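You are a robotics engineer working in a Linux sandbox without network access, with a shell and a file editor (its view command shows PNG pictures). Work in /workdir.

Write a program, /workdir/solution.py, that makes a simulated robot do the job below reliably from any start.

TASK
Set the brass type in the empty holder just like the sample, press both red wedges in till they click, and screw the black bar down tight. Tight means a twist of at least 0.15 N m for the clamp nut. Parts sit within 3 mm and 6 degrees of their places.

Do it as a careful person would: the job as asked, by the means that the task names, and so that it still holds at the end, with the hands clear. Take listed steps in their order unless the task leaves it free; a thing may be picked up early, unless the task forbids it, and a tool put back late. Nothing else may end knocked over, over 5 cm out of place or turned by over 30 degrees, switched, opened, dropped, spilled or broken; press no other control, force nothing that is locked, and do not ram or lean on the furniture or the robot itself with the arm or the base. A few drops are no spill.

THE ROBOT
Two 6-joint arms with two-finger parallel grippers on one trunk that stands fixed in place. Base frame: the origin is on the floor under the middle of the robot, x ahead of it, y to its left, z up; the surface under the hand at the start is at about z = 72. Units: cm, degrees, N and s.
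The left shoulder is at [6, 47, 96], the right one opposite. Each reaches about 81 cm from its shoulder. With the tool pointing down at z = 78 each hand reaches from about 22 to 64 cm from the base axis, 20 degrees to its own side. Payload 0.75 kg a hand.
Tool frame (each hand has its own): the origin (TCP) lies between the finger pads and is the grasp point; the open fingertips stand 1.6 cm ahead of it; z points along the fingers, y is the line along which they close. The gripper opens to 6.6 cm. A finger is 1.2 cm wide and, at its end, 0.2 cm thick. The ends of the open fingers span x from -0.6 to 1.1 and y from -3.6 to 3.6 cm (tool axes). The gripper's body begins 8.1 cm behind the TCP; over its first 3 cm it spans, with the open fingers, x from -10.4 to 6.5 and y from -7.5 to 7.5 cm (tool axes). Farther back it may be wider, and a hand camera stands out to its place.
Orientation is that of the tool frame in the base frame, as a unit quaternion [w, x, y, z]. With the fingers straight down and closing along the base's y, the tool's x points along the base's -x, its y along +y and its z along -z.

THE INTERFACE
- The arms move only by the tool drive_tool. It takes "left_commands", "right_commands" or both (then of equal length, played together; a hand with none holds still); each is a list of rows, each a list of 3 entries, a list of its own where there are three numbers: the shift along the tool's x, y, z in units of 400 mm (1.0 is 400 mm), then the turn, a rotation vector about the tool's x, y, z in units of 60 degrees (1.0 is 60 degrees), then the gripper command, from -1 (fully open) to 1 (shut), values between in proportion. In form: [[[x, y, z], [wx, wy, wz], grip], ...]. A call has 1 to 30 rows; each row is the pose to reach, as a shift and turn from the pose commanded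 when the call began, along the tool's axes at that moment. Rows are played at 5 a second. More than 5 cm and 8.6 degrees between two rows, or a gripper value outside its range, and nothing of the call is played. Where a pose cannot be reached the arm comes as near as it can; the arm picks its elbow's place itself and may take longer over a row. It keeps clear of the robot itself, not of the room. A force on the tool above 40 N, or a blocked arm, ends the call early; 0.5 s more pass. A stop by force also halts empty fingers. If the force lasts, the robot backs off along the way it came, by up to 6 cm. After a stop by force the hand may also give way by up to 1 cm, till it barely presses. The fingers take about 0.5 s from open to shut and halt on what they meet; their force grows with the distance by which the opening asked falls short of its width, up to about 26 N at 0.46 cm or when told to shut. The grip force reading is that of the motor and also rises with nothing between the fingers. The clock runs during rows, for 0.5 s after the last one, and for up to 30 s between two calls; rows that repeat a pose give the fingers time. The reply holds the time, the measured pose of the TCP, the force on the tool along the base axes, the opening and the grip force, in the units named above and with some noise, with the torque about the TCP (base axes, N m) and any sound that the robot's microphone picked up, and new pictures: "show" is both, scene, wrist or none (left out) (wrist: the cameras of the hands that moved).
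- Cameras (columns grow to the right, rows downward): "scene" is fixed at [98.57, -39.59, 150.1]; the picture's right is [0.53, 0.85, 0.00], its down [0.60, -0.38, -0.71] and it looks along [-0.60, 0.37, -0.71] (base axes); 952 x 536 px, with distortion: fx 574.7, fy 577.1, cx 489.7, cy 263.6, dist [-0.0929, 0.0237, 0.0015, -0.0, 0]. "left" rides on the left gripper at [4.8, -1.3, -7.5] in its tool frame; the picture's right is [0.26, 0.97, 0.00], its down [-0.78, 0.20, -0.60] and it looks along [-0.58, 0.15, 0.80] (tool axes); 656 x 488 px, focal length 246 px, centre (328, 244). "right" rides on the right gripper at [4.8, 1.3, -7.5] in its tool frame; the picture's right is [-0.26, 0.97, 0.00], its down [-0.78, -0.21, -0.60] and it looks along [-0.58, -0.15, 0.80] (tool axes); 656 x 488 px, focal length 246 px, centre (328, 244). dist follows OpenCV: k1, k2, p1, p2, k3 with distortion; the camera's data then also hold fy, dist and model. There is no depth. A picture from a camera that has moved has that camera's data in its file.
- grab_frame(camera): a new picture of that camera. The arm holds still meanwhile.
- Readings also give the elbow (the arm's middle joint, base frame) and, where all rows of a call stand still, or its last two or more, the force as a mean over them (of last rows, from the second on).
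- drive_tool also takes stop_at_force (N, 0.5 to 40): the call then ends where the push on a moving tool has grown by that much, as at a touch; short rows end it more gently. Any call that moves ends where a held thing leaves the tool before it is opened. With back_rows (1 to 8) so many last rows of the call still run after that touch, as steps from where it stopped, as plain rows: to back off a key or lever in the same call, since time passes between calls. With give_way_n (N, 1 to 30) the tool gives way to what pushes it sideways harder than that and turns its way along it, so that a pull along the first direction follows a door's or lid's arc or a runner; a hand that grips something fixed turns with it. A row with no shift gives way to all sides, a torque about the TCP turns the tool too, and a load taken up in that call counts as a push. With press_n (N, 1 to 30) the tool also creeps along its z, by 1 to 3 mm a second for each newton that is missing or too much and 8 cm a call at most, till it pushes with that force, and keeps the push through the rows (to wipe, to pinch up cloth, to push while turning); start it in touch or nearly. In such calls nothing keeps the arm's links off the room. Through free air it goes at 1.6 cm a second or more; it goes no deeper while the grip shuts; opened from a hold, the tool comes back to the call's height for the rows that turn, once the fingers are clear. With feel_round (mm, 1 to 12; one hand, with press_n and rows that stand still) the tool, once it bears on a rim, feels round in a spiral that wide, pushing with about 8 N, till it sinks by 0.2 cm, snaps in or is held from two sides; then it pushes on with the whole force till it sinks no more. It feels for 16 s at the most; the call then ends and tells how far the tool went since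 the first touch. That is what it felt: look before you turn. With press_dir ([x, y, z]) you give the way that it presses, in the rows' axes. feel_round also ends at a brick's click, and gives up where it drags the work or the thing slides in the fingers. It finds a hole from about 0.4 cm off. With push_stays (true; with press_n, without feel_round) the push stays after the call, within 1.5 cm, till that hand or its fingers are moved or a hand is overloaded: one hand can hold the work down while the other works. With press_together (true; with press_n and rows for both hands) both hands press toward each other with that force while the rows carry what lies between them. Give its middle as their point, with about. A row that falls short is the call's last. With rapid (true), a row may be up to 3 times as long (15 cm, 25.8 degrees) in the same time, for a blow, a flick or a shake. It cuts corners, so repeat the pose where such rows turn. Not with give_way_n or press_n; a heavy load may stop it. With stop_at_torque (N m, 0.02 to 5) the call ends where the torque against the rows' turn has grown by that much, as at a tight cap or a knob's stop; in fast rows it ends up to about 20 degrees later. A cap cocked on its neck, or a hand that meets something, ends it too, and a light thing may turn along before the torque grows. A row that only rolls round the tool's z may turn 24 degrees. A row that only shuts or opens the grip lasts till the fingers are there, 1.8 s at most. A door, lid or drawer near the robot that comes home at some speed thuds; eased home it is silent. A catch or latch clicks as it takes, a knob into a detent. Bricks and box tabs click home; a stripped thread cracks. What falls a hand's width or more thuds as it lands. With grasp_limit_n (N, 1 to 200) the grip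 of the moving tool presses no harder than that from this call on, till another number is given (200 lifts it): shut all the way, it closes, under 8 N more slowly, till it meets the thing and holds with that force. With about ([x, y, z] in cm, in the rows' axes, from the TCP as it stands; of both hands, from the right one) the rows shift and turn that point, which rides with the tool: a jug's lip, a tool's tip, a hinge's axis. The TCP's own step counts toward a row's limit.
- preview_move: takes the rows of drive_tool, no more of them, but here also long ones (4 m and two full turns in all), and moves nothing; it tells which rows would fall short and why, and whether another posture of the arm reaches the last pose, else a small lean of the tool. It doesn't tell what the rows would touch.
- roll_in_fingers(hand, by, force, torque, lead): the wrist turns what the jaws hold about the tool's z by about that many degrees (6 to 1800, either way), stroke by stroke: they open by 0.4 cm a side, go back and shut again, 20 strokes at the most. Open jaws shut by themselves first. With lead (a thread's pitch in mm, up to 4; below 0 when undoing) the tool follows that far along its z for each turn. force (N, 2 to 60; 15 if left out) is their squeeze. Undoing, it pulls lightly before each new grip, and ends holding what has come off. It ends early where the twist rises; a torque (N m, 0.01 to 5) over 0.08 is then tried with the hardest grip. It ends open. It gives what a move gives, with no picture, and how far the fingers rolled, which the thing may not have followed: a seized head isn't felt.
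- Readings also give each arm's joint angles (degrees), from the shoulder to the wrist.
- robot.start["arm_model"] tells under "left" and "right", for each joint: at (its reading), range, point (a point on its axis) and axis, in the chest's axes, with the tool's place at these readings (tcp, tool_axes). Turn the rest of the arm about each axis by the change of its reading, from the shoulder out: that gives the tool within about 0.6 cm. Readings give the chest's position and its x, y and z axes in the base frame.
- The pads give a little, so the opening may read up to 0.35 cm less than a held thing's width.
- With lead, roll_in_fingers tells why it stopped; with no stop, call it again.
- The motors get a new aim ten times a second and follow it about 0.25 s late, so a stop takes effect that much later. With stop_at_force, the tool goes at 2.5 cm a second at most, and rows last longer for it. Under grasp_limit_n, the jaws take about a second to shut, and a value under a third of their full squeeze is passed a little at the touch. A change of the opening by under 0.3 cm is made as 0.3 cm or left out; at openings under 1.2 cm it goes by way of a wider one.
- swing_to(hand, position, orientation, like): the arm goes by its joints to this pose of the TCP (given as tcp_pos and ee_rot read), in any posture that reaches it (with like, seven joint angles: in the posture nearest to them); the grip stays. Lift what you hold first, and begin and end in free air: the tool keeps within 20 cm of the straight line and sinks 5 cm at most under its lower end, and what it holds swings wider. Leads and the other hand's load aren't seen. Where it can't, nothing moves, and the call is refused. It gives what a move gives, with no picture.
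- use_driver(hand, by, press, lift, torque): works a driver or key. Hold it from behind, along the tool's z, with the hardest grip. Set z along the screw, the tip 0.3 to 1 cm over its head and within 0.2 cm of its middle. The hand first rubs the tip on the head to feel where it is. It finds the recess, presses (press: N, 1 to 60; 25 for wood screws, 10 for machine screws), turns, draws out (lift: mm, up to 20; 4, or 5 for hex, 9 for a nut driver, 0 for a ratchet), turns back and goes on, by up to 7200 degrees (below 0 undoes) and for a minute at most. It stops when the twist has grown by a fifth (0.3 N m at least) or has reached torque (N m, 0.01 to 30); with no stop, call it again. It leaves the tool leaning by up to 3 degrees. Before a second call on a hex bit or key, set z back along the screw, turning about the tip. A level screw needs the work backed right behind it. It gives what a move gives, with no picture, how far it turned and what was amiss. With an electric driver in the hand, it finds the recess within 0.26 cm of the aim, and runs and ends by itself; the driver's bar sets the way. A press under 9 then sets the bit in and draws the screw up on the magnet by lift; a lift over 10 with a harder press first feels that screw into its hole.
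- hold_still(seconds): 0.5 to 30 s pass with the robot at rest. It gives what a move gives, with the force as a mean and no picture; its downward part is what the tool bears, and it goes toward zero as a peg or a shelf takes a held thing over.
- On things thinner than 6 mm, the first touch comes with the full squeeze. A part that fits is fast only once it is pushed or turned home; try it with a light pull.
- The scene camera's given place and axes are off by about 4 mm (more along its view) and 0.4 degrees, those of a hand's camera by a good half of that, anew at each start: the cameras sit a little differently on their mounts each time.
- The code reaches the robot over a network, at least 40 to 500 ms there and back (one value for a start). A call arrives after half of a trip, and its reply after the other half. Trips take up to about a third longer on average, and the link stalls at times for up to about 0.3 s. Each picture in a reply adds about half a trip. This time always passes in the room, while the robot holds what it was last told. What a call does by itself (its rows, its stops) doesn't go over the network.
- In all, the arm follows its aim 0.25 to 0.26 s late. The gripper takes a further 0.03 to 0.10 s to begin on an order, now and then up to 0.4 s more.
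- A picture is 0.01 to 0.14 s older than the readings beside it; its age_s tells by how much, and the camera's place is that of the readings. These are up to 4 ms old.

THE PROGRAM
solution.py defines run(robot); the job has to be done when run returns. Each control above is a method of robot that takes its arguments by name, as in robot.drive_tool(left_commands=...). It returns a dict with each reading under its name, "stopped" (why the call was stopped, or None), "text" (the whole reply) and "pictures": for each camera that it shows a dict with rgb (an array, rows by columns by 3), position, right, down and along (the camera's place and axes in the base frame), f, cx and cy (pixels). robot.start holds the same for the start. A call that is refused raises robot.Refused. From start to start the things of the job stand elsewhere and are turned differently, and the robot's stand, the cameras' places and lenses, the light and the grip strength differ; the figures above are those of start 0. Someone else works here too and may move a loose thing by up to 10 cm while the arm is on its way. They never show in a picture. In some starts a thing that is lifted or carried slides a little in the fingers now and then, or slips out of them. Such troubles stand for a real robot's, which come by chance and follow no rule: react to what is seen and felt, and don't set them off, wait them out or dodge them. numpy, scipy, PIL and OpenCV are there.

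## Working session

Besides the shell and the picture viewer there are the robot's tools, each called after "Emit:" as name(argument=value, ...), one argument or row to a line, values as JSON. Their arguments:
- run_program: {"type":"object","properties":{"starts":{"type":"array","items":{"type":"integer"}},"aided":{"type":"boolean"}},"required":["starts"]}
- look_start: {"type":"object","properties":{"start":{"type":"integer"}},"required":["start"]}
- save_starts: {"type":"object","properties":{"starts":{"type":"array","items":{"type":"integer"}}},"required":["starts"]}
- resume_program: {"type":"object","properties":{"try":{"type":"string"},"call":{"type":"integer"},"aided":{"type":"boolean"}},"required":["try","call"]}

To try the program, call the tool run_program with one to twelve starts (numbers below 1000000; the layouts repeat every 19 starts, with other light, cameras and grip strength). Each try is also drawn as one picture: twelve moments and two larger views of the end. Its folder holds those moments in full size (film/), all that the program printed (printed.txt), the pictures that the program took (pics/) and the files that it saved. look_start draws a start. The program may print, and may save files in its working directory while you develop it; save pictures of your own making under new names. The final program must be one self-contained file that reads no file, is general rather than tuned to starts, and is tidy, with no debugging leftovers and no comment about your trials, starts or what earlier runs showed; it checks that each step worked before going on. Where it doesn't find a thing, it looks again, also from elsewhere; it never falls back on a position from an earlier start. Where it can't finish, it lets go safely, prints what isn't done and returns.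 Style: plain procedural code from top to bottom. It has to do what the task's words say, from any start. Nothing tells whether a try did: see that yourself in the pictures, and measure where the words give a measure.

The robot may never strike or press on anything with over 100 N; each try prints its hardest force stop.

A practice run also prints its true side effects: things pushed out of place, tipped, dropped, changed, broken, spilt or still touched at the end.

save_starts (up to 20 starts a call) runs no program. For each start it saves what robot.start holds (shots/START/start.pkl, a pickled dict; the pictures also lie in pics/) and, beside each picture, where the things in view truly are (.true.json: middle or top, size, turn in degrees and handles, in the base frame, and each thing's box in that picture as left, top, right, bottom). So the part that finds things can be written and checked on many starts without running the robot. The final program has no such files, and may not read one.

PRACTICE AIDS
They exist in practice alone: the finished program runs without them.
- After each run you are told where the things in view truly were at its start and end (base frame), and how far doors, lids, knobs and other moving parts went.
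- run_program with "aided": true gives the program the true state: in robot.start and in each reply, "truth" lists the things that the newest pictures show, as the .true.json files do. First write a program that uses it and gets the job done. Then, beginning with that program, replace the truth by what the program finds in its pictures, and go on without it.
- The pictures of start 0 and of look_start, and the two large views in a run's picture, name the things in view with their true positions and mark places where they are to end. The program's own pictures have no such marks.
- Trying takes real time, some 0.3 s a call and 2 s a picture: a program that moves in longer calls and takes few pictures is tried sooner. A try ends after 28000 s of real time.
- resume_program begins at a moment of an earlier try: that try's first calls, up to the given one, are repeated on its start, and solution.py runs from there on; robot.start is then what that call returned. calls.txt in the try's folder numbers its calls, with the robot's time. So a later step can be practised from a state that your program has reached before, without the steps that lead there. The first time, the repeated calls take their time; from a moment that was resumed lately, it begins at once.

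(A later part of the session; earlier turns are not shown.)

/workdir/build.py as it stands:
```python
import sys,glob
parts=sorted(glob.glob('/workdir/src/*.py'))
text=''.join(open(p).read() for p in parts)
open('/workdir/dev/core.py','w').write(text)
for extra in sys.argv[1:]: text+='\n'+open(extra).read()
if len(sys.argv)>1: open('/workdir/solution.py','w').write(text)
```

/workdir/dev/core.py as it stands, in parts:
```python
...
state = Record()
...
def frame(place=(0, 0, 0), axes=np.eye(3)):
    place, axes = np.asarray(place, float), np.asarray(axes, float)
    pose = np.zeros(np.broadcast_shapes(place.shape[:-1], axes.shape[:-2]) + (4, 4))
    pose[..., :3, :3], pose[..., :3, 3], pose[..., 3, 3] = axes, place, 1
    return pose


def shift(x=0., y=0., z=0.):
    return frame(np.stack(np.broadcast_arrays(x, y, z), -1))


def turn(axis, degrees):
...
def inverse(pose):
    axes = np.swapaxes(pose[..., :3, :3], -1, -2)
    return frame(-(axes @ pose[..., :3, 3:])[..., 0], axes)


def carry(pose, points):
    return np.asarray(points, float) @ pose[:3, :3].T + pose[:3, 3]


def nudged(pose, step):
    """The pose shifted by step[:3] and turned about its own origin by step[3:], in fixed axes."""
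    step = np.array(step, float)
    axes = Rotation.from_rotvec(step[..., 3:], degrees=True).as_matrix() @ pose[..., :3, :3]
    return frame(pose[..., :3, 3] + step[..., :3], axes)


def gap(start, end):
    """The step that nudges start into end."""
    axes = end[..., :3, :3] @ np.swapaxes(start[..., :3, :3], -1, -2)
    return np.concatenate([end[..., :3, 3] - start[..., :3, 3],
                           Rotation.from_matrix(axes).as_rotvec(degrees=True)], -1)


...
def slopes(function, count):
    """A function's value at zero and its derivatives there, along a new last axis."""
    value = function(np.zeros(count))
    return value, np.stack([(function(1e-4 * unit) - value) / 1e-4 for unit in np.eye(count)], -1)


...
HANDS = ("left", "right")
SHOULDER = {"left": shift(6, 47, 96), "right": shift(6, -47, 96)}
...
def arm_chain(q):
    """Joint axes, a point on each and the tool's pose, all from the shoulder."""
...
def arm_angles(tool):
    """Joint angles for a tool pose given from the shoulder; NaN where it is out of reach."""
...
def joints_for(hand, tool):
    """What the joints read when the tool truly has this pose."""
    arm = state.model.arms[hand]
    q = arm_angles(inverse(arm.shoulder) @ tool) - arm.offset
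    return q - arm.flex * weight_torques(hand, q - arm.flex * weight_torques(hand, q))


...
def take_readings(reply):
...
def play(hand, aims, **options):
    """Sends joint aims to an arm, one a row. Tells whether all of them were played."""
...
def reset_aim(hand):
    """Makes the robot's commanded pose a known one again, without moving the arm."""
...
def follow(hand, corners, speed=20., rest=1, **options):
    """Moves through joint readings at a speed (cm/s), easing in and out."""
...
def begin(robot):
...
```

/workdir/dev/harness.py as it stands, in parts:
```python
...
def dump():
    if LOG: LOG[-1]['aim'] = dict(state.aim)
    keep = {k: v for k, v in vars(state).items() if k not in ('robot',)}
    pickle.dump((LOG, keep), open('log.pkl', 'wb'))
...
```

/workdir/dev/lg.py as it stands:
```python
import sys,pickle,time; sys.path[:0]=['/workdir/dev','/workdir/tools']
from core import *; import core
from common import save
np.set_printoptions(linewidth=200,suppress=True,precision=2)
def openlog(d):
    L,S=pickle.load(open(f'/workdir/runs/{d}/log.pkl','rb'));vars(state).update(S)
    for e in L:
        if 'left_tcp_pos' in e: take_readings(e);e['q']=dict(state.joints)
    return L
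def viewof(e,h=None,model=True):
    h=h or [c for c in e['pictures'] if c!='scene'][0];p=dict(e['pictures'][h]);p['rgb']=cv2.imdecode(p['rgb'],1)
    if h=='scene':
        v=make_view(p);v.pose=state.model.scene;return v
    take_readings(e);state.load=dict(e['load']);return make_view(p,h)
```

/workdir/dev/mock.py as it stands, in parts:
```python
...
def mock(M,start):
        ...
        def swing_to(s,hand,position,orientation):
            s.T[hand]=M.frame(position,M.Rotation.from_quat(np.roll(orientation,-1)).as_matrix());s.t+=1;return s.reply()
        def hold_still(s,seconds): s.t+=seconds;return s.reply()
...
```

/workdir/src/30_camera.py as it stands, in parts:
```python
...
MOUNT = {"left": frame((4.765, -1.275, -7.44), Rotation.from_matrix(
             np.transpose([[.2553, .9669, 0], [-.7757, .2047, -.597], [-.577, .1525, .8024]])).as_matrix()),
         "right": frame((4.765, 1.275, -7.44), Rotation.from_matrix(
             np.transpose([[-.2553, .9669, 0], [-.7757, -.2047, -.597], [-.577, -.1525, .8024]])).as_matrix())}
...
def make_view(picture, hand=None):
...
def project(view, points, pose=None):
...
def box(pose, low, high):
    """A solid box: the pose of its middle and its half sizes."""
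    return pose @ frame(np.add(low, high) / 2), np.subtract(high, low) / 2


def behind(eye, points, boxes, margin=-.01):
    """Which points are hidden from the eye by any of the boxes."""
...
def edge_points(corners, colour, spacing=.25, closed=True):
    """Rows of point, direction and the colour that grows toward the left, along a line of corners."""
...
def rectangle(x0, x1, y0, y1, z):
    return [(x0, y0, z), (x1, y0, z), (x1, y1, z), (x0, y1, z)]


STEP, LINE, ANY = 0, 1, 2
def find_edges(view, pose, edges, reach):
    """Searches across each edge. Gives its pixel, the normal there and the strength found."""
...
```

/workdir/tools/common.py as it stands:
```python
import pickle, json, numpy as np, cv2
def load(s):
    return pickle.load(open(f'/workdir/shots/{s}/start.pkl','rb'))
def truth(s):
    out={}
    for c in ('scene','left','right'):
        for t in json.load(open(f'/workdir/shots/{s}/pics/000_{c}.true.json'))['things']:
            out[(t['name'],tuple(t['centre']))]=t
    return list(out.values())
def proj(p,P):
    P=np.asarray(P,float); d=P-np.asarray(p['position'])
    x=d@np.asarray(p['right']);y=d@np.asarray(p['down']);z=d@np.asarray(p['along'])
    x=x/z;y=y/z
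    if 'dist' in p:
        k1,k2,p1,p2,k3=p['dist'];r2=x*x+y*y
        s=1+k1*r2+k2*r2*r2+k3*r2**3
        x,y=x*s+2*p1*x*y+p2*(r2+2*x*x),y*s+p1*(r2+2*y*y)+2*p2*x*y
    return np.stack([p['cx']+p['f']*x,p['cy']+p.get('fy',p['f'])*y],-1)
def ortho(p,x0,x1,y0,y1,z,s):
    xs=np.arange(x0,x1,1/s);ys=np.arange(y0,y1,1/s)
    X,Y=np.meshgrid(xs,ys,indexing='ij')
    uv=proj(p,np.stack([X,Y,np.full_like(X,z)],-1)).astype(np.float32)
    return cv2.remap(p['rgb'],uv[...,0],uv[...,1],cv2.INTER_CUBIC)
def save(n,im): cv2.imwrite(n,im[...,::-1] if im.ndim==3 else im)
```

```bash
cd /workdir; cat > dev/e2.py <<'E'
def hand_axes(azimuth, tilt, roll):
    return turn(2, azimuth) @ turn(1, -tilt) @ turn(1, 180) @ turn(2, roll)
def main(robot):
    begin(robot); rng = np.random.default_rng(1); h = 'left'
    reset_aim('left'); reset_aim('right')
    follow('right', [np.array([10, -30, 110, 0, 90, 0.])])
    T = shift(0, 5, 12) @ hand_axes(0, 25, 0)
    follow(h, [joints_for(h, T)], rest=3); a0 = state.aim[h].copy()
    for j in range(6):
        robot.tag = 'ramp%d' % j; st = .3 if j == 1 else .15
        for k in list(range(1, 9)) + list(range(7, -5, -1)) + [0]:
            play(h, [a0 + st * k * np.eye(6)[j]] * 2)
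    robot.tag = 'rep'
    for k in range(5):
        play(h, [a0 + [1, -2, 1.5, 1, 1, 1]] * 2); play(h, [a0] * 2)
    T0 = arm_chain(a0)[2]
    for ax in range(3):
        robot.tag = 'lin%d' % ax
        for k in list(range(1, 11)) + list(range(8, -1, -2)):
            play(h, [arm_angles(frame(np.eye(3)[ax] * k * .06) @ T0)] * 2)
    f = np.array([.3, .7, .45, .25, .25, .3])
    for name, seq in (('dith0', [2, -2, 1.6, -1.3, 1, -.6, 0, 0]), ('dith1', [3, -3, 2.6, -2.3, 2, -1.7, 1.4, -1.1, .8, -.4, 0, 0]), ('dith2', [1.5, 1.5, -1.2, -1.2, 1, 1, -.6, -.6, 0, 0])):
        robot.tag = name
        for k in range(8):
            a = a0 + rng.normal(0, .5, 6); play(h, [a + s * f for s in seq])
    robot.tag = 'wait'
    for k in range(3): take_readings(robot.hold_still(seconds=3))
E
python build.py dev/harness.py dev/e2.py; python dev/mock.py 0
```

```text
(no output)
```

Emit:
run_program(
  starts=[0],
)

```text
start 0: the program ran to its end; ended at 276 s after 212 calls; force stops 0; side effects: none; picture: runs/008_start0/film.png
truly, at the start (base frame, cm): letter k type middle [48.8, 33.0, 73.6], turned 175.0 degrees; letter e type middle [43.9, 7.5, 73.6], turned -46.0 degrees; letter e type middle [57.2, 16.9, 73.6], turned -118.0 degrees; letter p type middle [40.0, 40.9, 73.6], turned -3.0 degrees; letter s type middle [50.9, 22.5, 73.6], turned -107.0 degrees; flower type middle [59.9, 33.1, 73.6], turned -96.0 degrees; letter w type middle [38.1, 25.3, 73.6], turned -77.0 degrees; letter a type middle [37.9, 35.3, 73.6], turned -175.0 degrees; letter r type middle [39.3, -3.6, 73.6], turned -93.0 degrees; letter m type middle [43.2, 33.4, 73.6], turned 43.0 degrees; flower type middle [45.6, -8.7, 73.6], turned -139.0 degrees; clamp bar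 middle [43.8, -34.2, 73.2], turned -87.0 degrees; red wedge middle [59.2, -3.5, 72.8], turned 127.0 degrees; clamp nut middle [48.4, -14.9, 72.7], turned 118.0 degrees; red wedge middle [38.9, 6.7, 72.8], turned -28.0 degrees; clamp nut middle [38.0, -29.5, 72.7], turned -86.0 degrees
truly, at the end (base frame, cm): letter k type middle [48.8, 33.0, 73.6], turned 175.0 degrees; letter e type middle [43.9, 7.5, 73.6], turned -46.0 degrees; letter e type middle [57.2, 16.9, 73.6], turned -118.0 degrees; letter p type middle [40.0, 40.9, 73.6], turned -3.0 degrees; letter s type middle [50.9, 22.5, 73.6], turned -107.0 degrees; flower type middle [59.9, 33.1, 73.6], turned -96.0 degrees; letter w type middle [38.1, 25.3, 73.6], turned -77.0 degrees; letter a type middle [37.9, 35.3, 73.6], turned -175.0 degrees; letter r type middle [39.3, -3.6, 73.6], turned -93.0 degrees; letter m type middle [43.2, 33.4, 73.6], turned 43.0 degrees; flower type middle [45.6, -8.7, 73.6], turned -139.0 degrees; clamp bar middle [43.8, -34.2, 73.2], turned -87.0 degrees; red wedge middle [59.2, -3.5, 72.8], turned 127.0 degrees; clamp nut middle [48.4, -14.9, 72.7], turned 118.0 degrees; red wedge middle [38.9, 6.7, 72.8], turned -28.0 degrees; clamp nut middle [38.0, -29.5, 72.7], turned -86.0 degrees
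```

```bash
cd /workdir; cat > dev/t4.py <<'E'
from lg import *
L=openlog('008_start0');h='left';a0=L[3]['aim'][h];print(a0)
for j in (0,1,2,4):
    E=[e for e in L if e['tag']=='ramp%d'%j];print('ramp',j)
    for i in range(6): print('  q%d'%i,' '.join('%5.2f'%(e['q'][h][i]-a0[i]) for e in E))
    print('  a ',' '.join('%5.2f'%(e['aim'][h][j]-a0[j]) for e in E))
print('rep')
for e in L:
    if e['tag']=='rep': print('  ',e['q'][h]-e['aim'][h])
for t in ('dith0','dith1','dith2','wait'):
    X=np.array([e['q'][h]-e['aim'][h] for e in L if e['tag']==t]);G=np.array([gap(arm_chain(e['aim'][h])[2],arm_chain(e['q'][h])[2]) for e in L if e['tag']==t]);print(t,X.mean(0),X.std(0),G.std(0))
for ax in range(3):
    E=[e for e in L if e['tag']=='lin%d'%ax];G=np.array([gap(arm_chain(a0)[2],arm_chain(e['q'][h])[2]) for e in E]);print('lin',ax)
    for i in range(6): print('    ',' '.join('%5.2f'%g for g in G[:,i]))
E
python dev/t4.py
```

```text
[-48.89  51.95  49.47  21.47  60.75 -56.56]
ramp 0
  q0  0.15  0.16  0.19  0.47  0.67  0.71  0.70  0.93  0.94  0.93  0.92  0.79  0.67  0.51  0.42  0.27  0.12  0.01 -0.24 -0.34 -0.33
  q1  0.44  0.44  0.63  0.70  0.72  0.74  0.90  0.98  1.01  1.01  1.05  1.05  1.06  1.09  1.09  1.13  1.12  1.13  1.14  1.13  1.13
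  q2  1.47  1.47  0.86  0.72  0.65  0.58  0.53  0.42  0.36  0.28  0.44  0.51  0.64  0.63  0.36  0.27  0.27  0.85  0.62  0.55  0.56
  q3 -0.18 -0.18 -0.30 -0.38 -0.47 -0.47 -0.18 -0.14 -0.14 -0.16 -0.09 -0.06 -0.08 -0.07 -0.28 -0.29 -0.26 -0.26 -0.19 -0.17 -0.17
  q4 -0.21 -0.22  0.29  0.27  0.28  0.31  0.48  0.47  0.50  0.03 -0.03 -0.03 -0.19 -0.02  0.31  0.40  0.51 -0.42  0.33  0.36 -0.11
  q5  0.15  0.15  0.13  0.15  0.36  0.35  0.35  0.37  0.37  0.26  0.05 -0.14 -0.15 -0.17 -0.16 -0.16 -0.14 -0.14 -0.14 -0.14 -0.15
  a   0.15  0.30  0.45  0.60  0.75  0.90  1.05  1.20  1.05  0.90  0.75  0.60  0.45  0.30  0.15  0.00 -0.15 -0.30 -0.45 -0.60  0.00
ramp 1
  q0 -0.33 -0.32 -0.26 -0.27 -0.23 -0.24 -0.17 -0.19 -0.18 -0.17 -0.16 -0.15 -0.07 -0.09 -0.06 -0.08 -0.06 -0.08 -0.07 -0.11 -0.10
  q1  1.20  1.22  1.70  1.69  2.09  2.43  2.82  2.99  2.99  3.01  3.00  3.03  3.00  2.98  2.47  2.44  2.07  1.91  1.69  1.09  1.08
  q2  0.65  0.65  0.63  0.86  0.94  0.93  0.77  0.73  0.76  0.64  0.63  0.47  0.66  0.63  0.60  0.47  0.33  0.15  0.17  0.31  0.36
  q3 -0.09 -0.19 -0.24 -0.07 -0.09 -0.11 -0.46 -0.17 -0.16 -0.25 -0.15 -0.16 -0.19 -0.26 -0.37 -0.37 -0.38 -0.47 -0.16 -0.15 -0.18
  q4  0.29  0.19  0.17 -0.41 -0.12 -0.14 -0.01 -0.33 -0.29  0.28 -0.03  0.40 -0.39  0.18 -0.23  0.40  0.29  0.70  0.51  0.06  0.01
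  q5 -0.15 -0.16 -0.14 -0.14 -0.05 -0.07  0.16  0.16  0.16  0.17  0.15  0.15  0.14  0.16  0.24  0.24  0.25  0.24  0.16  0.15  0.15
  a   0.30  0.60  0.90  1.20  1.50  1.80  2.10  2.40  2.10  1.80  1.50  1.20  0.90  0.60  0.30  0.00 -0.30 -0.60 -0.90 -1.20  0.00
ramp 2
  q0 -0.06 -0.07 -0.06 -0.04 -0.04 -0.04 -0.05 -0.03 -0.03 -0.03 -0.05 -0.05 -0.05 -0.03 -0.04 -0.04 -0.02 -0.01 -0.01 -0.02 -0.00
  q1  1.04  1.23  1.23  1.20  1.22  1.20  1.20  1.19  1.20  1.21  1.20  1.19  1.21  1.22  1.25  1.25  1.25  1.25  1.24  1.29  1.23
  q2  0.66  0.23  0.36  1.13  1.45  1.64  1.63  1.81  1.75  1.55  1.43  1.43  0.64  0.04  0.16  0.25  0.25  0.24  0.16 -0.38  0.74
  q3 -0.18 -0.16 -0.28 -0.27 -0.28  0.03  0.01 -0.07 -0.09 -0.19 -0.18 -0.18 -0.19 -0.28 -0.25 -0.27 -0.26 -0.27 -0.26 -0.26 -0.26
  q4 -0.31  0.56  0.27 -0.23 -0.43  0.08  0.18  0.07  0.39  0.59  0.06  0.18  0.77  0.86  0.06  0.06  0.17 -0.04  0.33  0.58 -0.33
  q5  0.14  0.15  0.17  0.16  0.16 -0.14 -0.16 -0.16 -0.14 -0.04  0.04  0.05  0.05  0.06  0.07  0.06  0.16  0.15  0.16  0.17  0.15
  a   0.15  0.30  0.45  0.60  0.75  0.90  1.05  1.20  1.05  0.90  0.75  0.60  0.45  0.30  0.15  0.00 -0.15 -0.30 -0.45 -0.60  0.00
ramp 4
  q0  0.01 -0.01 -0.00 -0.00 -0.01 -0.01 -0.02 -0.02 -0.02 -0.01 -0.00 -0.00 -0.00  0.00 -0.00 -0.04 -0.03 -0.03 -0.01  0.01 -0.00
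  q1  1.20  1.21  1.22  1.22  1.20  1.22  1.19  1.19  1.22  1.21  1.22  1.22  1.24  1.28  1.29  1.28  1.27  1.25  1.27  1.27  1.27
  q2  0.61  0.63  0.64  1.06  0.81  0.76  0.74  0.73  0.67  0.66  0.27  0.16  0.12 -0.24 -0.26 -0.18 -0.14 -0.07 -0.09 -0.07  0.12
  q3  0.03  0.02  0.02 -0.08 -0.09 -0.10 -0.27 -0.27 -0.29 -0.28 -0.35 -0.36 -0.37 -0.36 -0.37 -0.29 -0.29 -0.29 -0.34 -0.36 -0.18
  q4 -0.04 -0.04 -0.03  0.29  0.66  0.68  1.19  1.18  1.19  1.19  1.40  1.29  1.05  1.01  0.98  0.28  0.22  0.20  0.27 -0.22  0.18
  q5  0.04  0.03  0.03  0.04  0.04  0.04  0.05  0.05  0.05  0.05  0.06  0.06  0.05  0.06  0.06  0.04  0.04  0.04  0.07  0.16  0.15
  a   0.15  0.30  0.45  0.60  0.75  0.90  1.05  1.20  1.05  0.90  0.75  0.60  0.45  0.30  0.15  0.00 -0.15 -0.30 -0.45 -0.60  0.00
rep
   [-0.11  2.07  0.6  -0.46 -0.36 -0.33]
   [ 0.16  0.64  0.83 -0.08  0.45  0.55]
   [ 0.08  2.6  -0.56 -0.67  0.28 -0.04]
   [ 0.08  0.92  0.36 -0.18  0.7   0.46]
   [-0.27  2.69 -0.37 -0.14  0.27 -0.53]
   [ 0.26  0.78  0.72 -0.18  0.47  0.45]
   [-0.2   2.43  0.05 -0.27 -0.03 -0.14]
   [ 0.11  1.12  0.05 -0.19  0.48  0.45]
   [-0.1   2.83 -0.47 -0.17  0.07 -0.16]
   [ 0.36  1.38 -0.04 -0.28  0.51  0.86]
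dith0 [ 0.05  1.66 -0.06 -0.29  0.29  0.16] [0.16 0.3  0.74 0.08 0.42 0.2 ] [0.16 0.19 0.37 0.3  0.25 0.15]
dith1 [ 0.13  1.79  0.2  -0.13 -0.04  0.06] [0.11 0.32 0.81 0.16 0.44 0.16] [0.11 0.22 0.38 0.32 0.19 0.2 ]
dith2 [ 0.05  1.92 -0.37 -0.25  0.51  0.2 ] [0.1  0.28 0.52 0.16 0.28 0.17] [0.13 0.07 0.18 0.16 0.08 0.12]
wait [ 0.08  2.27 -0.58 -0.11  0.5   0.18] [0.01 0.01 0.04 0.   0.01 0.  ] [0.   0.02 0.01 0.02 0.01 0.01]
lin 0
     -0.03  0.00  0.04  0.08  0.07  0.12  0.12  0.16  0.15  0.17  0.21  0.15  0.12  0.03 -0.14
      0.52  0.48  0.42  0.35  0.34  0.29  0.29  0.24  0.23  0.20  0.16  0.22  0.28  0.37  0.51
     -1.52 -1.43 -1.46 -1.38 -1.38 -1.29 -1.29 -1.27 -1.26 -1.25 -1.29 -1.43 -1.58 -1.82 -2.28
      1.45  1.37  1.35  1.29  1.29  1.16  1.15  1.14  1.12  1.14  0.96  1.09  1.20  1.39  1.66
      1.35  1.29  1.26  1.27  1.27  1.27  1.26  1.25  1.23  1.27  1.18  1.29  1.38  1.50  1.71
     -0.16 -0.12 -0.10 -0.00 -0.01  0.10  0.09  0.05  0.04 -0.08 -0.08 -0.13 -0.16 -0.15 -0.01
lin 1
     -0.27 -0.28 -0.37 -0.38 -0.42 -0.42 -0.47 -0.52 -0.52 -0.51 -0.53 -0.54 -0.54 -0.45 -0.25
      0.64  0.64  0.71  0.71  0.73  0.73  0.78  0.82  0.82  0.83  0.83  0.85  0.90  0.80  0.64
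     -2.61 -2.60 -2.72 -2.71 -2.73 -2.72 -2.75 -2.75 -2.73 -2.70 -2.68 -2.67 -2.65 -2.42 -1.94
      1.85  1.85  1.98  1.95  1.89  1.89  1.95  1.93  1.92  1.92  1.92  1.97  2.06  1.87  1.54
      1.95  1.95  2.05  2.05  2.03  2.03  2.02  2.03  2.02  2.00  2.01  2.05  2.11  1.91  1.56
     -0.03 -0.03 -0.12 -0.06 -0.16 -0.16 -0.26 -0.32 -0.32 -0.32 -0.33 -0.28 -0.20 -0.15 -0.02
lin 2
     -0.27 -0.27 -0.23 -0.19 -0.19 -0.20 -0.20 -0.20 -0.22 -0.22 -0.20 -0.19 -0.16 -0.16 -0.15
      0.64  0.63  0.61  0.54  0.53  0.55  0.53  0.53  0.55  0.54  0.51  0.48  0.44  0.44  0.42
     -1.92 -1.92 -1.78 -1.57 -1.55 -1.55 -1.53 -1.51 -1.49 -1.48 -1.47 -1.48 -1.47 -1.47 -1.47
      1.57  1.56  1.53  1.39  1.37  1.40  1.41  1.43  1.48  1.47  1.41  1.34  1.20  1.23  1.21
      1.59  1.58  1.54  1.50  1.48  1.54  1.51  1.50  1.57  1.56  1.48  1.44  1.34  1.35  1.33
     -0.01 -0.01  0.08  0.20  0.18  0.24  0.21  0.21  0.28  0.27  0.21  0.18  0.11  0.04  0.04
```

```bash
cd /workdir; cat > dev/e3.py <<'E'
def hand_axes(azimuth, tilt, roll):
    return turn(2, azimuth) @ turn(1, -tilt) @ turn(1, 180) @ turn(2, roll)
def swing(h, a):
    pose = SHOULDER[h] @ arm_chain(a)[2]
    take_readings(state.robot.swing_to(hand=h, position=pose[:3, 3].tolist(), orientation=np.roll(Rotation.from_matrix(pose[:3, :3]).as_quat(), 1).tolist())); state.aim[h] = a
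def main(robot):
    begin(robot); rng = np.random.default_rng(1); h = 'left'
    reset_aim('left'); reset_aim('right')
    follow('right', [np.array([10, -30, 110, 0, 90, 0.])])
    T = shift(0, 5, 12) @ hand_axes(0, 25, 0)
    follow(h, [joints_for(h, T)], rest=3); a0 = state.aim[h].copy(); e = np.eye(6)
    for st in (1e-4, .01, .04):
        robot.tag = 'tiny%g' % st
        for k in range(12): play(h, [a0 + st * (k % 2 + 1) * e[0]])
    robot.tag = 'outback'
    for k in range(12): play(h, [a0 + .5 * e[0], a0, a0])
    robot.tag = 'roll'
    for k in range(12): play(h, [a0 + (k % 2) * 3 * e[5]] * 2)
    robot.tag = 'q1step'
    for k in range(12): play(h, [a0 + (k % 2) * 1 * e[0]] * 2)
    robot.tag = 'q1slow'
    for k in range(12): play(h, list(np.linspace(state.aim[h], a0 + (k % 2) * 1 * e[0], 9)[1:]))
    robot.tag = 'swing'
    for k in range(12): swing(h, a0 + (k % 2) * 1 * e[0])
    robot.tag = 'swing2'
    for k in range(12): swing(h, a0 + (k % 2) * np.array([1, -3, 2, 1, 1, 1]))
    robot.tag = 'go'
    T = shift(-10, 25, 12) @ hand_axes(0, 5, 0)
    follow(h, [joints_for(h, T)], rest=3); a0 = state.aim[h].copy()
    robot.tag = 'near q1'
    for k in range(12): play(h, [a0 + (k % 2) * 1 * e[0]] * 2)
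    robot.tag = 'near all'
    for k in range(12): play(h, [a0 + (k % 2) * np.array([1, -3, 2, 1, 1, 1])] * 3)
E
python build.py dev/harness.py dev/e3.py; python dev/mock.py 0
cat > dev/t5.py <<'E'
from lg import *
L=openlog(sys.argv[1]);h='left'
for t in dict.fromkeys(e['tag'] for e in L):
    E=[e for e in L if e['tag']==t]
    if len(E)<6: continue
    print(t,round((E[-1]['clock']-E[0]['clock'])/(len(E)-1),2))
    for i in range(6): print('  q%d'%(i+1),' '.join('%5.2f'%(e['q'][h][i]-e['aim'][h][i]) for e in E))
E
```

```text
(no output)
```

Emit:
run_program(
  starts=[0],
)

```text
start 0: the program ran to its end; ended at 155 s after 137 calls; force stops 0; side effects: none; picture: runs/009_start0/film.png
truly, at the start (base frame, cm): letter k type middle [48.8, 33.0, 73.6], turned 175.0 degrees; letter e type middle [43.9, 7.5, 73.6], turned -46.0 degrees; letter e type middle [57.2, 16.9, 73.6], turned -118.0 degrees; letter p type middle [40.0, 40.9, 73.6], turned -3.0 degrees; letter s type middle [50.9, 22.5, 73.6], turned -107.0 degrees; flower type middle [59.9, 33.1, 73.6], turned -96.0 degrees; letter w type middle [38.1, 25.3, 73.6], turned -77.0 degrees; letter a type middle [37.9, 35.3, 73.6], turned -175.0 degrees; letter r type middle [39.3, -3.6, 73.6], turned -93.0 degrees; letter m type middle [43.2, 33.4, 73.6], turned 43.0 degrees; flower type middle [45.6, -8.7, 73.6], turned -139.0 degrees; clamp bar middle [43.8, -34.2, 73.2], turned -87.0 degrees; red wedge middle [59.2, -3.5, 72.8], turned 127.0 degrees; clamp nut middle [48.4, -14.9, 72.7], turned 118.0 degrees; red wedge middle [38.9, 6.7, 72.8], turned -28.0 degrees; clamp nut middle [38.0, -29.5, 72.7], turned -86.0 degrees
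truly, at the end (base frame, cm): letter k type middle [48.8, 33.0, 73.6], turned 175.0 degrees; letter e type middle [43.9, 7.5, 73.6], turned -46.0 degrees; letter e type middle [57.2, 16.9, 73.6], turned -118.0 degrees; letter p type middle [40.0, 40.9, 73.6], turned -3.0 degrees; letter s type middle [50.9, 22.5, 73.6], turned -107.0 degrees; flower type middle [59.9, 33.1, 73.6], turned -96.0 degrees; letter w type middle [38.1, 25.3, 73.6], turned -77.0 degrees; letter a type middle [37.9, 35.3, 73.6], turned -175.0 degrees; letter r type middle [39.3, -3.6, 73.6], turned -93.0 degrees; letter m type middle [43.2, 33.4, 73.6], turned 43.0 degrees; flower type middle [45.6, -8.7, 73.6], turned -139.0 degrees; clamp bar middle [43.8, -34.2, 73.2], turned -87.0 degrees; red wedge middle [59.2, -3.5, 72.8], turned 127.0 degrees; clamp nut middle [48.4, -14.9, 72.7], turned 118.0 degrees; red wedge middle [38.9, 6.7, 72.8], turned -28.0 degrees; clamp nut middle [38.0, -29.5, 72.7], turned -86.0 degrees
```

```bash
cd /workdir; python dev/t5.py 009_start0
```

```text
tiny0.0001 0.83
  q1  0.18  0.17  0.16  0.16  0.16  0.16  0.16  0.15  0.15  0.15  0.13  0.13
  q2  0.54  0.57  0.59  0.60  0.60  0.61  0.61  0.64  0.65  0.67  0.67  0.68
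  q3  1.25  1.22  1.16  1.14  1.14  1.14  1.13  1.07  1.07  1.04  1.03  1.03
  q4 -0.29 -0.28 -0.27 -0.27 -0.27 -0.27 -0.27 -0.28 -0.28 -0.29 -0.27 -0.27
  q5  0.27  0.27  0.29  0.28  0.27  0.19  0.18  0.20  0.20  0.19  0.19  0.18
  q6  0.16  0.16  0.16  0.16  0.16  0.16  0.16  0.16  0.16  0.16  0.15  0.15
tiny0.01 0.82
  q1  0.11  0.10  0.11  0.09  0.10  0.09  0.10  0.08  0.09  0.08  0.10  0.08
  q2  0.81  0.82  0.90  0.90  0.91  0.91  0.96  0.96  0.97  0.97  1.00  1.03
  q3  0.78  0.74  0.38  0.37  0.37  0.36  0.28  0.27  0.26  0.26  0.22  0.16
  q4 -0.28 -0.29 -0.27 -0.27 -0.27 -0.28 -0.28 -0.29 -0.30 -0.30 -0.29 -0.30
  q5  0.32  0.37  0.62  0.61  0.60  0.60  0.64  0.63  0.62  0.61  0.56  0.59
  q6  0.16  0.14  0.16  0.16  0.15  0.13  0.14  0.13  0.13  0.13  0.13  0.13
tiny0.04 0.83
  q1  0.05  0.01  0.05  0.01  0.05 -0.00  0.04 -0.00  0.03 -0.00  0.04 -0.00
  q2  1.01  1.01  1.04  1.04  1.07  1.07  1.08  1.08  1.09  1.09  1.09  1.10
  q3  0.21  0.24  0.13  0.13  0.09  0.13  0.13  0.13  0.14  0.14  0.14  0.14
  q4 -0.28 -0.27 -0.28 -0.28 -0.29 -0.29 -0.29 -0.29 -0.29 -0.29 -0.29 -0.29
  q5  0.44  0.37  0.66  0.66  0.65  0.48  0.48  0.47  0.48  0.58  0.58  0.57
  q6  0.15  0.17  0.14  0.14  0.13  0.14  0.14  0.14  0.14  0.15  0.15  0.15
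outback 1.23
  q1  0.11  0.11  0.11  0.11  0.11  0.12  0.12  0.13  0.13  0.13  0.14  0.12
  q2  1.12  1.15  1.14  1.18  1.18  1.20  1.19  1.24  1.22  1.22  1.22  1.23
  q3  0.13  0.06  0.07  0.01  0.03 -0.07 -0.06 -0.13 -0.08 -0.06 -0.05  0.26
  q4 -0.37 -0.36 -0.38 -0.36 -0.36 -0.36 -0.35 -0.37 -0.37 -0.37 -0.37 -0.37
  q5  0.56  0.68  0.70  0.67  0.47  0.77  0.58  0.69  0.65  0.58  0.58  0.39
  q6  0.24  0.25  0.25  0.25  0.26  0.25  0.25  0.25  0.25  0.25  0.25  0.25
roll 1.02
  q1  0.12  0.07  0.10  0.10  0.11  0.10  0.09  0.10  0.09  0.10  0.09  0.08
  q2  1.21  1.21  1.19  1.19  1.18  1.21  1.19  1.19  1.20  1.19  1.19  1.19
  q3  0.31  1.05  1.06  1.04  1.02  0.67  0.74  0.71  0.68  0.66  0.66  0.62
  q4 -0.36 -0.19 -0.07 -0.07 -0.27 -0.27 -0.27 -0.27 -0.19 -0.27 -0.28 -0.08
  q5  0.36 -0.32 -0.11  0.09  0.07 -0.10 -0.11 -0.05  0.12  0.11 -0.09  0.17
  q6  0.25 -0.26  0.17 -0.53  0.56 -0.15  0.34 -0.35  0.46 -0.45  0.55 -0.46
q1step 1.02
  q1  0.09 -0.28  0.13 -0.28  0.21 -0.31  0.00 -0.38  0.08 -0.30  0.17 -0.27
  q2  1.21  1.16  1.17  1.12  1.14  1.11  1.14  1.09  1.15  1.10  1.14  1.11
  q3  0.55  0.60  1.23  1.51  1.48  1.47  1.44  1.49  0.67  0.74  0.66  0.71
  q4 -0.17 -0.15 -0.06 -0.06 -0.07 -0.06  0.12  0.14  0.01  0.02  0.02  0.02
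  q5  0.18  0.05 -0.41 -0.56 -0.30 -0.09  0.06 -0.17  0.59  0.28  0.18 -0.06
  q6  0.47  0.26 -0.05 -0.14 -0.14 -0.14 -0.34 -0.34 -0.26 -0.24 -0.25 -0.25
q1slow 2.23
  q1  0.28 -0.24  0.27 -0.17  0.32 -0.12  0.27 -0.29  0.36 -0.18  0.31 -0.28
  q2  1.15  1.15  1.21  1.19  1.23  1.19  1.24  1.23  1.22  1.20  1.23  1.22
  q3  0.24  0.14  0.16  0.14 -0.06  0.03  0.16  0.26  0.35  0.44  0.45  0.54
  q4 -0.18 -0.38 -0.17 -0.47 -0.17 -0.37 -0.18 -0.28 -0.29 -0.16 -0.26 -0.15
  q5  0.50  0.26  0.50  0.48  0.67  0.18  0.38  0.49 -0.02  0.17  0.18 -0.02
  q6 -0.14  0.24  0.15  0.25  0.25  0.24  0.25  0.25  0.15  0.16  0.06  0.26
swing 0.85
  q1  0.32 -0.20  0.39 -0.17  0.27 -0.23  0.30 -0.18  0.29 -0.16  0.36 -0.17
  q2  1.24  1.20  1.22  1.21  1.24  1.23  1.22  1.22  1.23  1.22  1.23  1.18
  q3  0.34  0.39  0.35  0.46  0.45  0.55  0.53  0.57  0.54  0.51  0.47  0.53
  q4 -0.28 -0.28 -0.38 -0.37 -0.17 -0.29 -0.28 -0.37 -0.38 -0.36 -0.39 -0.38
  q5  0.56  0.02  0.28 -0.21  0.07  0.37  0.07  0.10  0.37  0.35  0.41  0.09
  q6  0.24  0.25  0.25  0.25  0.25  0.25  0.24  0.26  0.26  0.25  0.25  0.23
swing2 0.88
  q1  0.18 -0.28  0.13 -0.17  0.20 -0.21  0.15 -0.27  0.22 -0.18  0.27 -0.29
  q2  1.26  2.30  0.69  2.40  0.76  2.61  0.96  2.45  0.59  2.30  0.77  2.41
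  q3  0.48  0.15  0.85  0.03  0.63 -0.33  0.24 -0.05  1.02  0.14  0.61  0.05
  q4 -0.08 -0.17  0.14 -0.18  0.13 -0.28  0.03 -0.16  0.01 -0.28 -0.26 -0.17
  q5 -0.00 -0.21  0.50 -0.13  0.59  0.21  0.78  0.11  0.17 -0.01  0.47 -0.22
  q6 -0.04 -0.46  0.45 -0.44  0.45 -0.25  0.56 -0.55  0.23  0.05  0.36 -0.34
near q1 1.02
  q1 -0.22 -0.39  0.21 -0.39  0.17 -0.45  0.27 -0.32  0.09 -0.53  0.23 -0.20
  q2  1.63  1.52  1.52  1.51  1.49  1.47  1.50  1.42  1.34  1.30  1.29  1.30
  q3  0.18  0.26  0.26  0.30  0.30  0.31  0.37  0.45  0.46  0.50  0.49  0.46
  q4  0.36  0.18  0.17  0.16  0.14  0.17  0.15  0.14  0.16  0.19  0.18  0.15
  q5  0.14 -0.07  0.22 -0.03  0.26  0.12 -0.16  0.14  0.03 -0.02  0.17  0.13
  q6 -0.32  0.07 -0.02 -0.03 -0.02 -0.12 -0.23 -0.24 -0.22 -0.22 -0.22 -0.24
near all 1.22
  q1  0.16 -0.12  0.23  0.01  0.44 -0.19  0.32 -0.05  0.37 -0.12  0.53 -0.06
  q2  1.29  1.70  0.24  1.35 -0.08  1.02 -0.03  1.42  0.22  1.17  0.13  1.00
  q3  0.47 -0.21  0.52 -0.21  0.90  0.33  1.08  0.39  0.57  0.23  0.90  0.66
  q4  0.19 -0.25  0.18 -0.17 -0.04 -0.02  0.07 -0.12 -0.14  0.03  0.07  0.06
  q5 -0.05  0.36  0.59  0.44  0.65  0.23  0.45 -0.15  0.73  0.14  0.46 -0.07
  q6 -0.24  0.08  0.18  0.15  0.56 -0.23  0.37  0.17  0.59 -0.04  0.67  0.07
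```

```bash
cd /workdir
cat >> src/30_camera.py <<'E'

def prism_edges(outline, low, high, eye, colour, creases=True, spacing=.12):
    """The edges of an upright convex prism that show from the eye: its outline and, if asked, its creases."""
    outline = np.array(outline, float)[:, :2]
    count = len(outline)
    ahead = np.roll(outline, -1, 0) - outline
    sides = (eye[0] - outline[:, 0]) * ahead[:, 1] - (eye[1] - outline[:, 1]) * ahead[:, 0] > 0
    edges = []
    for i in range(count):
        a, b = outline[i], outline[(i + 1) % count]
        for start, end, left, right in (((*a, high), (*b, high), eye[2] > high, sides[i]),
                                        ((*a, low), (*b, low), sides[i], eye[2] < low),
                                        ((*a, low), (*a, high), sides[i - 1], sides[i])):
            if left != right:
                edges.append(edge_points([start, end] if left else [end, start], (*colour, STEP), spacing, False))
            elif left and creases and (count == 4 or start[2] == end[2]):
                edges.append(edge_points([start, end], (.5, .5, .2, ANY), spacing, False))
    return np.vstack(edges)

E
python build.py; cat > dev/t6.py <<'E'
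from lg import *
import kin
L=pickle.load(open('/workdir/runs/004_start0/log.pkl','rb'));K=pickle.load(open('/workdir/v/cams4b.pkl','rb'))
state.model=Record(arms={h:Record(mount=MOUNT[h],shoulder=np.eye(4),offset=0,flex=0) for h in HANDS});state.load=dict.fromkeys(HANDS,0);state.joints={};state.opening={}
def old(i):
    h=L[i]['hand'];take_readings(L[i]);v=make_view(L[i]['pictures'][h],h);v.pose=frame(K[i].c-[0,0,72],K[i].R);return v
def drawfit(v,pose,edges,found=None,ok=None,sc=4,n=110):
    uv=project(v,carry(pose,edges[:,:3]));c=(uv.min(0)+uv.max(0))/2;M=np.array([[sc,0,n*sc/2-sc*c[0]],[0,sc,n*sc/2-sc*c[1]]]);im=cv2.warpAffine(v.image,M,(n*sc,n*sc),flags=cv2.INTER_CUBIC).clip(0,255).astype(np.uint8)
    for u in uv@M[:,:2].T+M[:,2]: cv2.circle(im,tuple(u.round().astype(int)),1,(0,255,0),-1)
    return im
def model(w,g,eye):
    hf,d,ht,D=g;Y=(.5,.5,-1)
    E=np.vstack([prism_edges(rectangle(-w/2,w/2,-D,D,0),0,hf,eye,Y),prism_edges(rectangle(-w/2,w/2,-d,d,0),hf,ht,eye,Y)])
    return E,[box(np.eye(4),(-w/2,-D,0),(w/2,D,hf)),box(np.eye(4),(-w/2,-d,0),(w/2,d,ht))]
TY=[(21,'S',2.0,50.9,22.5,-107),(22,'K',2.1,48.8,33,175),(23,'M',2.4,43.2,33.4,43),(24,'W',2.7,38.1,25.3,-77),(25,'A',2.3,37.9,35.3,-175),(26,'P',1.9,40,40.9,-3),(27,'*',2.5,59.9,33.1,-96),(28,'E',1.8,57.2,16.9,-118),(7,'E',1.8,43.9,7.5,-46),(8,'E',1.8,43.9,7.5,-46),(9,'R',2.2,39.3,-3.6,-93),(44,'*',2.5,45.6,-8.7,-139)]
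if __name__=='__main__':
  ims=[]
  for i,n,w,x,y,yaw in TY:
    v=old(i);P=shift(x,y,0)@turn(2,yaw);E,B=model(w,(.7,1,3.2,1.4),carry(inverse(P),v.pose[:3,3]));ims.append(drawfit(v,P,E[~behind(carry(inverse(P),v.pose[:3,3]),E[:,:3],B)],n=120,sc=3))
  save('/workdir/v/m.png',np.vstack([np.hstack(ims[i:i+4]) for i in range(0,12,4)]))
E
python dev/t6.py
```

```text
(no output)
```

View /workdir/v/m.png

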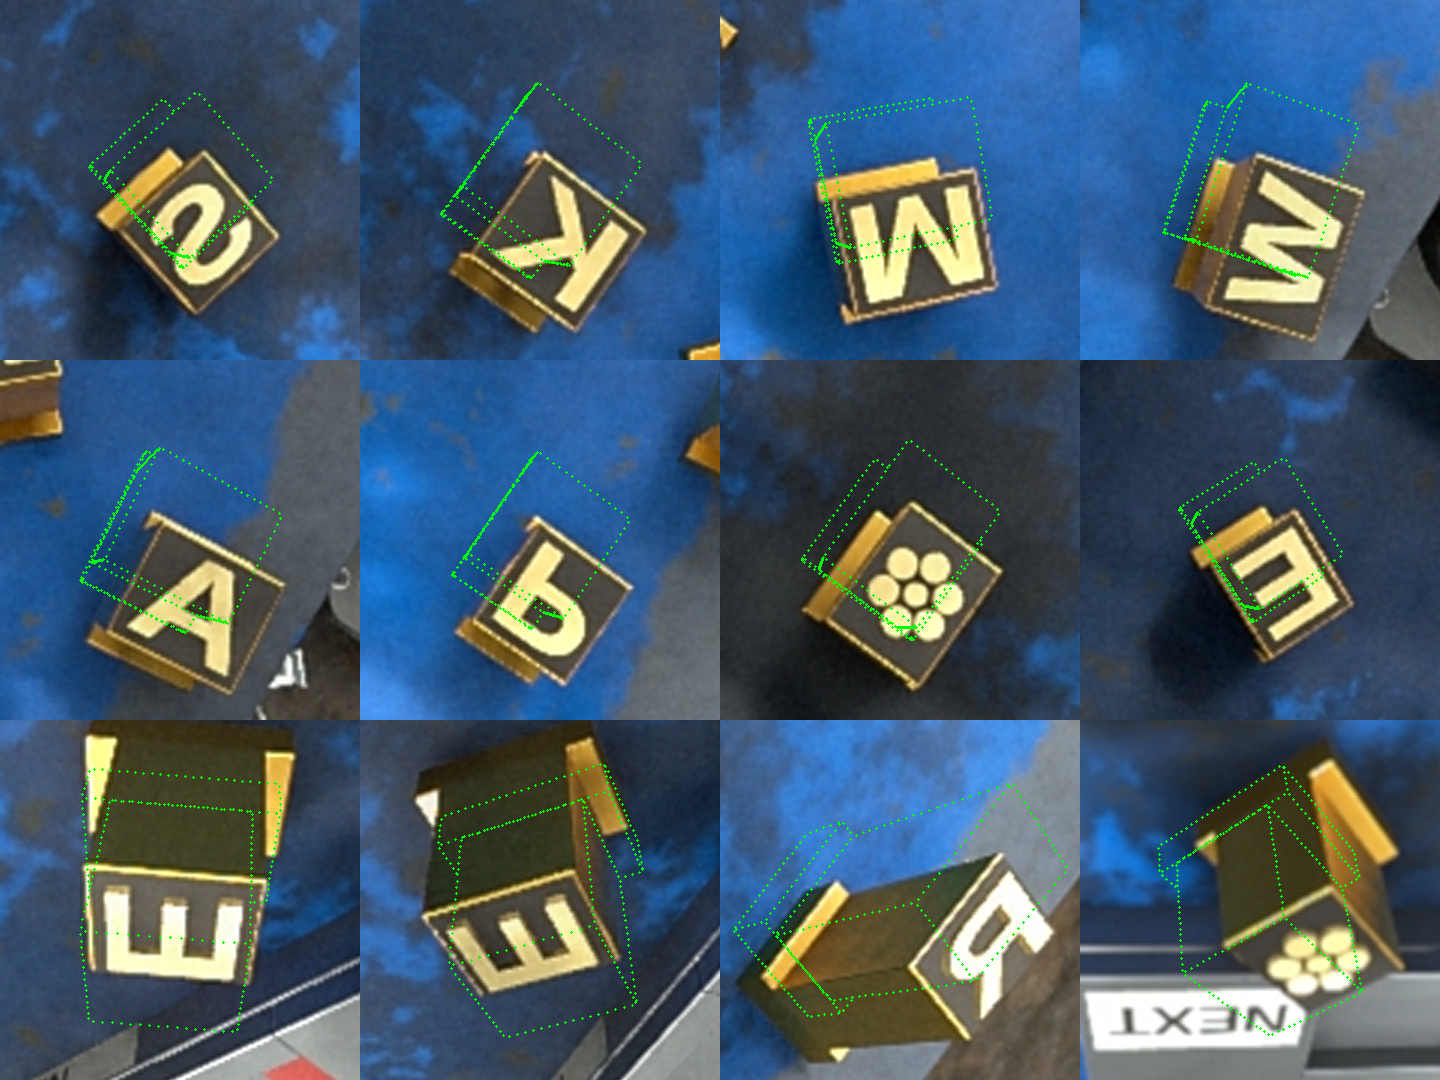

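```bash
cd /workdir; cat > dev/t7.py <<'E'
from t6 import *
V=[old(t[0]) for t in TY];P=[]
g=np.array([.7,1,3.2,1.4])
for v,(i,n,w,x,y,yaw) in zip(V,TY):
    best=(-1,)
    for dx in np.arange(-2,1,.15):
      for dy in np.arange(-1,2,.15):
        p=shift(x+dx,y+dy,0)@turn(2,yaw)
        if dx==-2 and dy==-1: eye=carry(inverse(p@shift(0,0,0)),v.pose[:3,3])-(p[:3,:3].T@[1,1.5,0]);E,B=model(w,g,eye);E=E[~behind(eye,E[:,:3],B)&(E[:,9]==0)][::2]
        s=np.sqrt(find_edges(v,p,E,1.5)[2].clip(0)).sum()
        if s>best[0]: best=(s,p,dx,dy)
    P.append(best[1]);print(n,np.round(best[2:],2))
x=np.r_[g,np.zeros(4*len(V))]
pose=lambda x,k:nudged(P[k],[*x[4+4*k:7+4*k],0,0,x[7+4*k]])
for reach in (4,3,2,2,2):
    O=[]
    for k,v in enumerate(V):
        p=pose(x,k);eye=carry(inverse(p),v.pose[:3,3]);E,B=model(TY[k][2],x[:4],eye);E=E[~behind(eye,E[:,:3],B)]
        f,nr,s=find_edges(v,p,E,reach);ok=s>8;O.append((E[ok],f[ok],nr[ok],x[:4].copy()))
    def res(dx):
        X=x+dx;o=[]
        for k,(E,f,nr,g0) in enumerate(O):
            Q=E[:,:3].copy();Q[:,2]=np.interp(Q[:,2],[0,g0[0],g0[2]],[0,X[0],X[2]])
            Q[:,1]*=np.where(abs(abs(Q[:,1])-g0[1])<1e-6,X[1]/g0[1],np.where(abs(abs(Q[:,1])-g0[3])<1e-6,X[3]/g0[3],1))
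            o.append(((project(V[k],carry(pose(X,k),Q))-f)*nr).sum(1)-.3*(E[:,9]==0)*0)
        return np.concatenate(o)
    for it in range(4):
        r,J=slopes(res,len(x));w=1/(1+(r/(.2*reach))**2);pr=np.r_[[1]*4,np.tile([0,0,2000,0],len(V))]
        x=x-np.linalg.solve(J.T@(J*w[:,None])+np.diag(pr+1e-3),J.T@(w*r)+pr*(x-np.r_[g,np.zeros(4*len(V))]))
    print(x[:4].round(3),np.median(abs(r)).round(2),x[6::4])
ims=[]
for k,v in enumerate(V): ims.append(drawfit(v,pose(x,k),O[k][0],n=100,sc=4))
save('/workdir/v/m.png',np.vstack([np.hstack(ims[i:i+4]) for i in range(0,12,4)]))
pickle.dump([pose(x,k) for k in range(len(V))],open('/workdir/v/typeposes.pkl','wb'))
E
python dev/t7.py
```

```text
S [-0.65  0.8 ]
K [-0.65  0.8 ]
M [-0.65  0.95]
W [-0.8  0.8]
A [-0.65  0.95]
P [-0.65  0.95]
* [-0.5   0.95]
E [-0.65  0.65]
E [-0.65  0.8 ]
E [-0.65  0.8 ]
R [-0.8   0.65]
* [-0.65  0.65]
[0.6  1.03 3.11 1.42] 0.47 [ 0.01  0.01  0.02  0.    0.02 -0.    0.02  0.   -0.01 -0.04  0.   -0.02]
[0.59 1.03 3.09 1.42] 0.43 [ 0.01  0.    0.01 -0.    0.02 -0.    0.02 -0.   -0.   -0.02  0.   -0.02]
[0.58 1.03 3.08 1.42] 0.37 [ 0.01  0.    0.01 -0.    0.01 -0.    0.01 -0.   -0.   -0.01  0.   -0.01]
[0.58 1.03 3.08 1.43] 0.37 [ 0.01 -0.    0.01 -0.    0.01  0.    0.01 -0.   -0.   -0.01  0.   -0.01]
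[0.58 1.03 3.08 1.43] 0.37 [ 0.01 -0.    0.01 -0.    0.01  0.    0.01 -0.   -0.01 -0.01  0.   -0.01]
```

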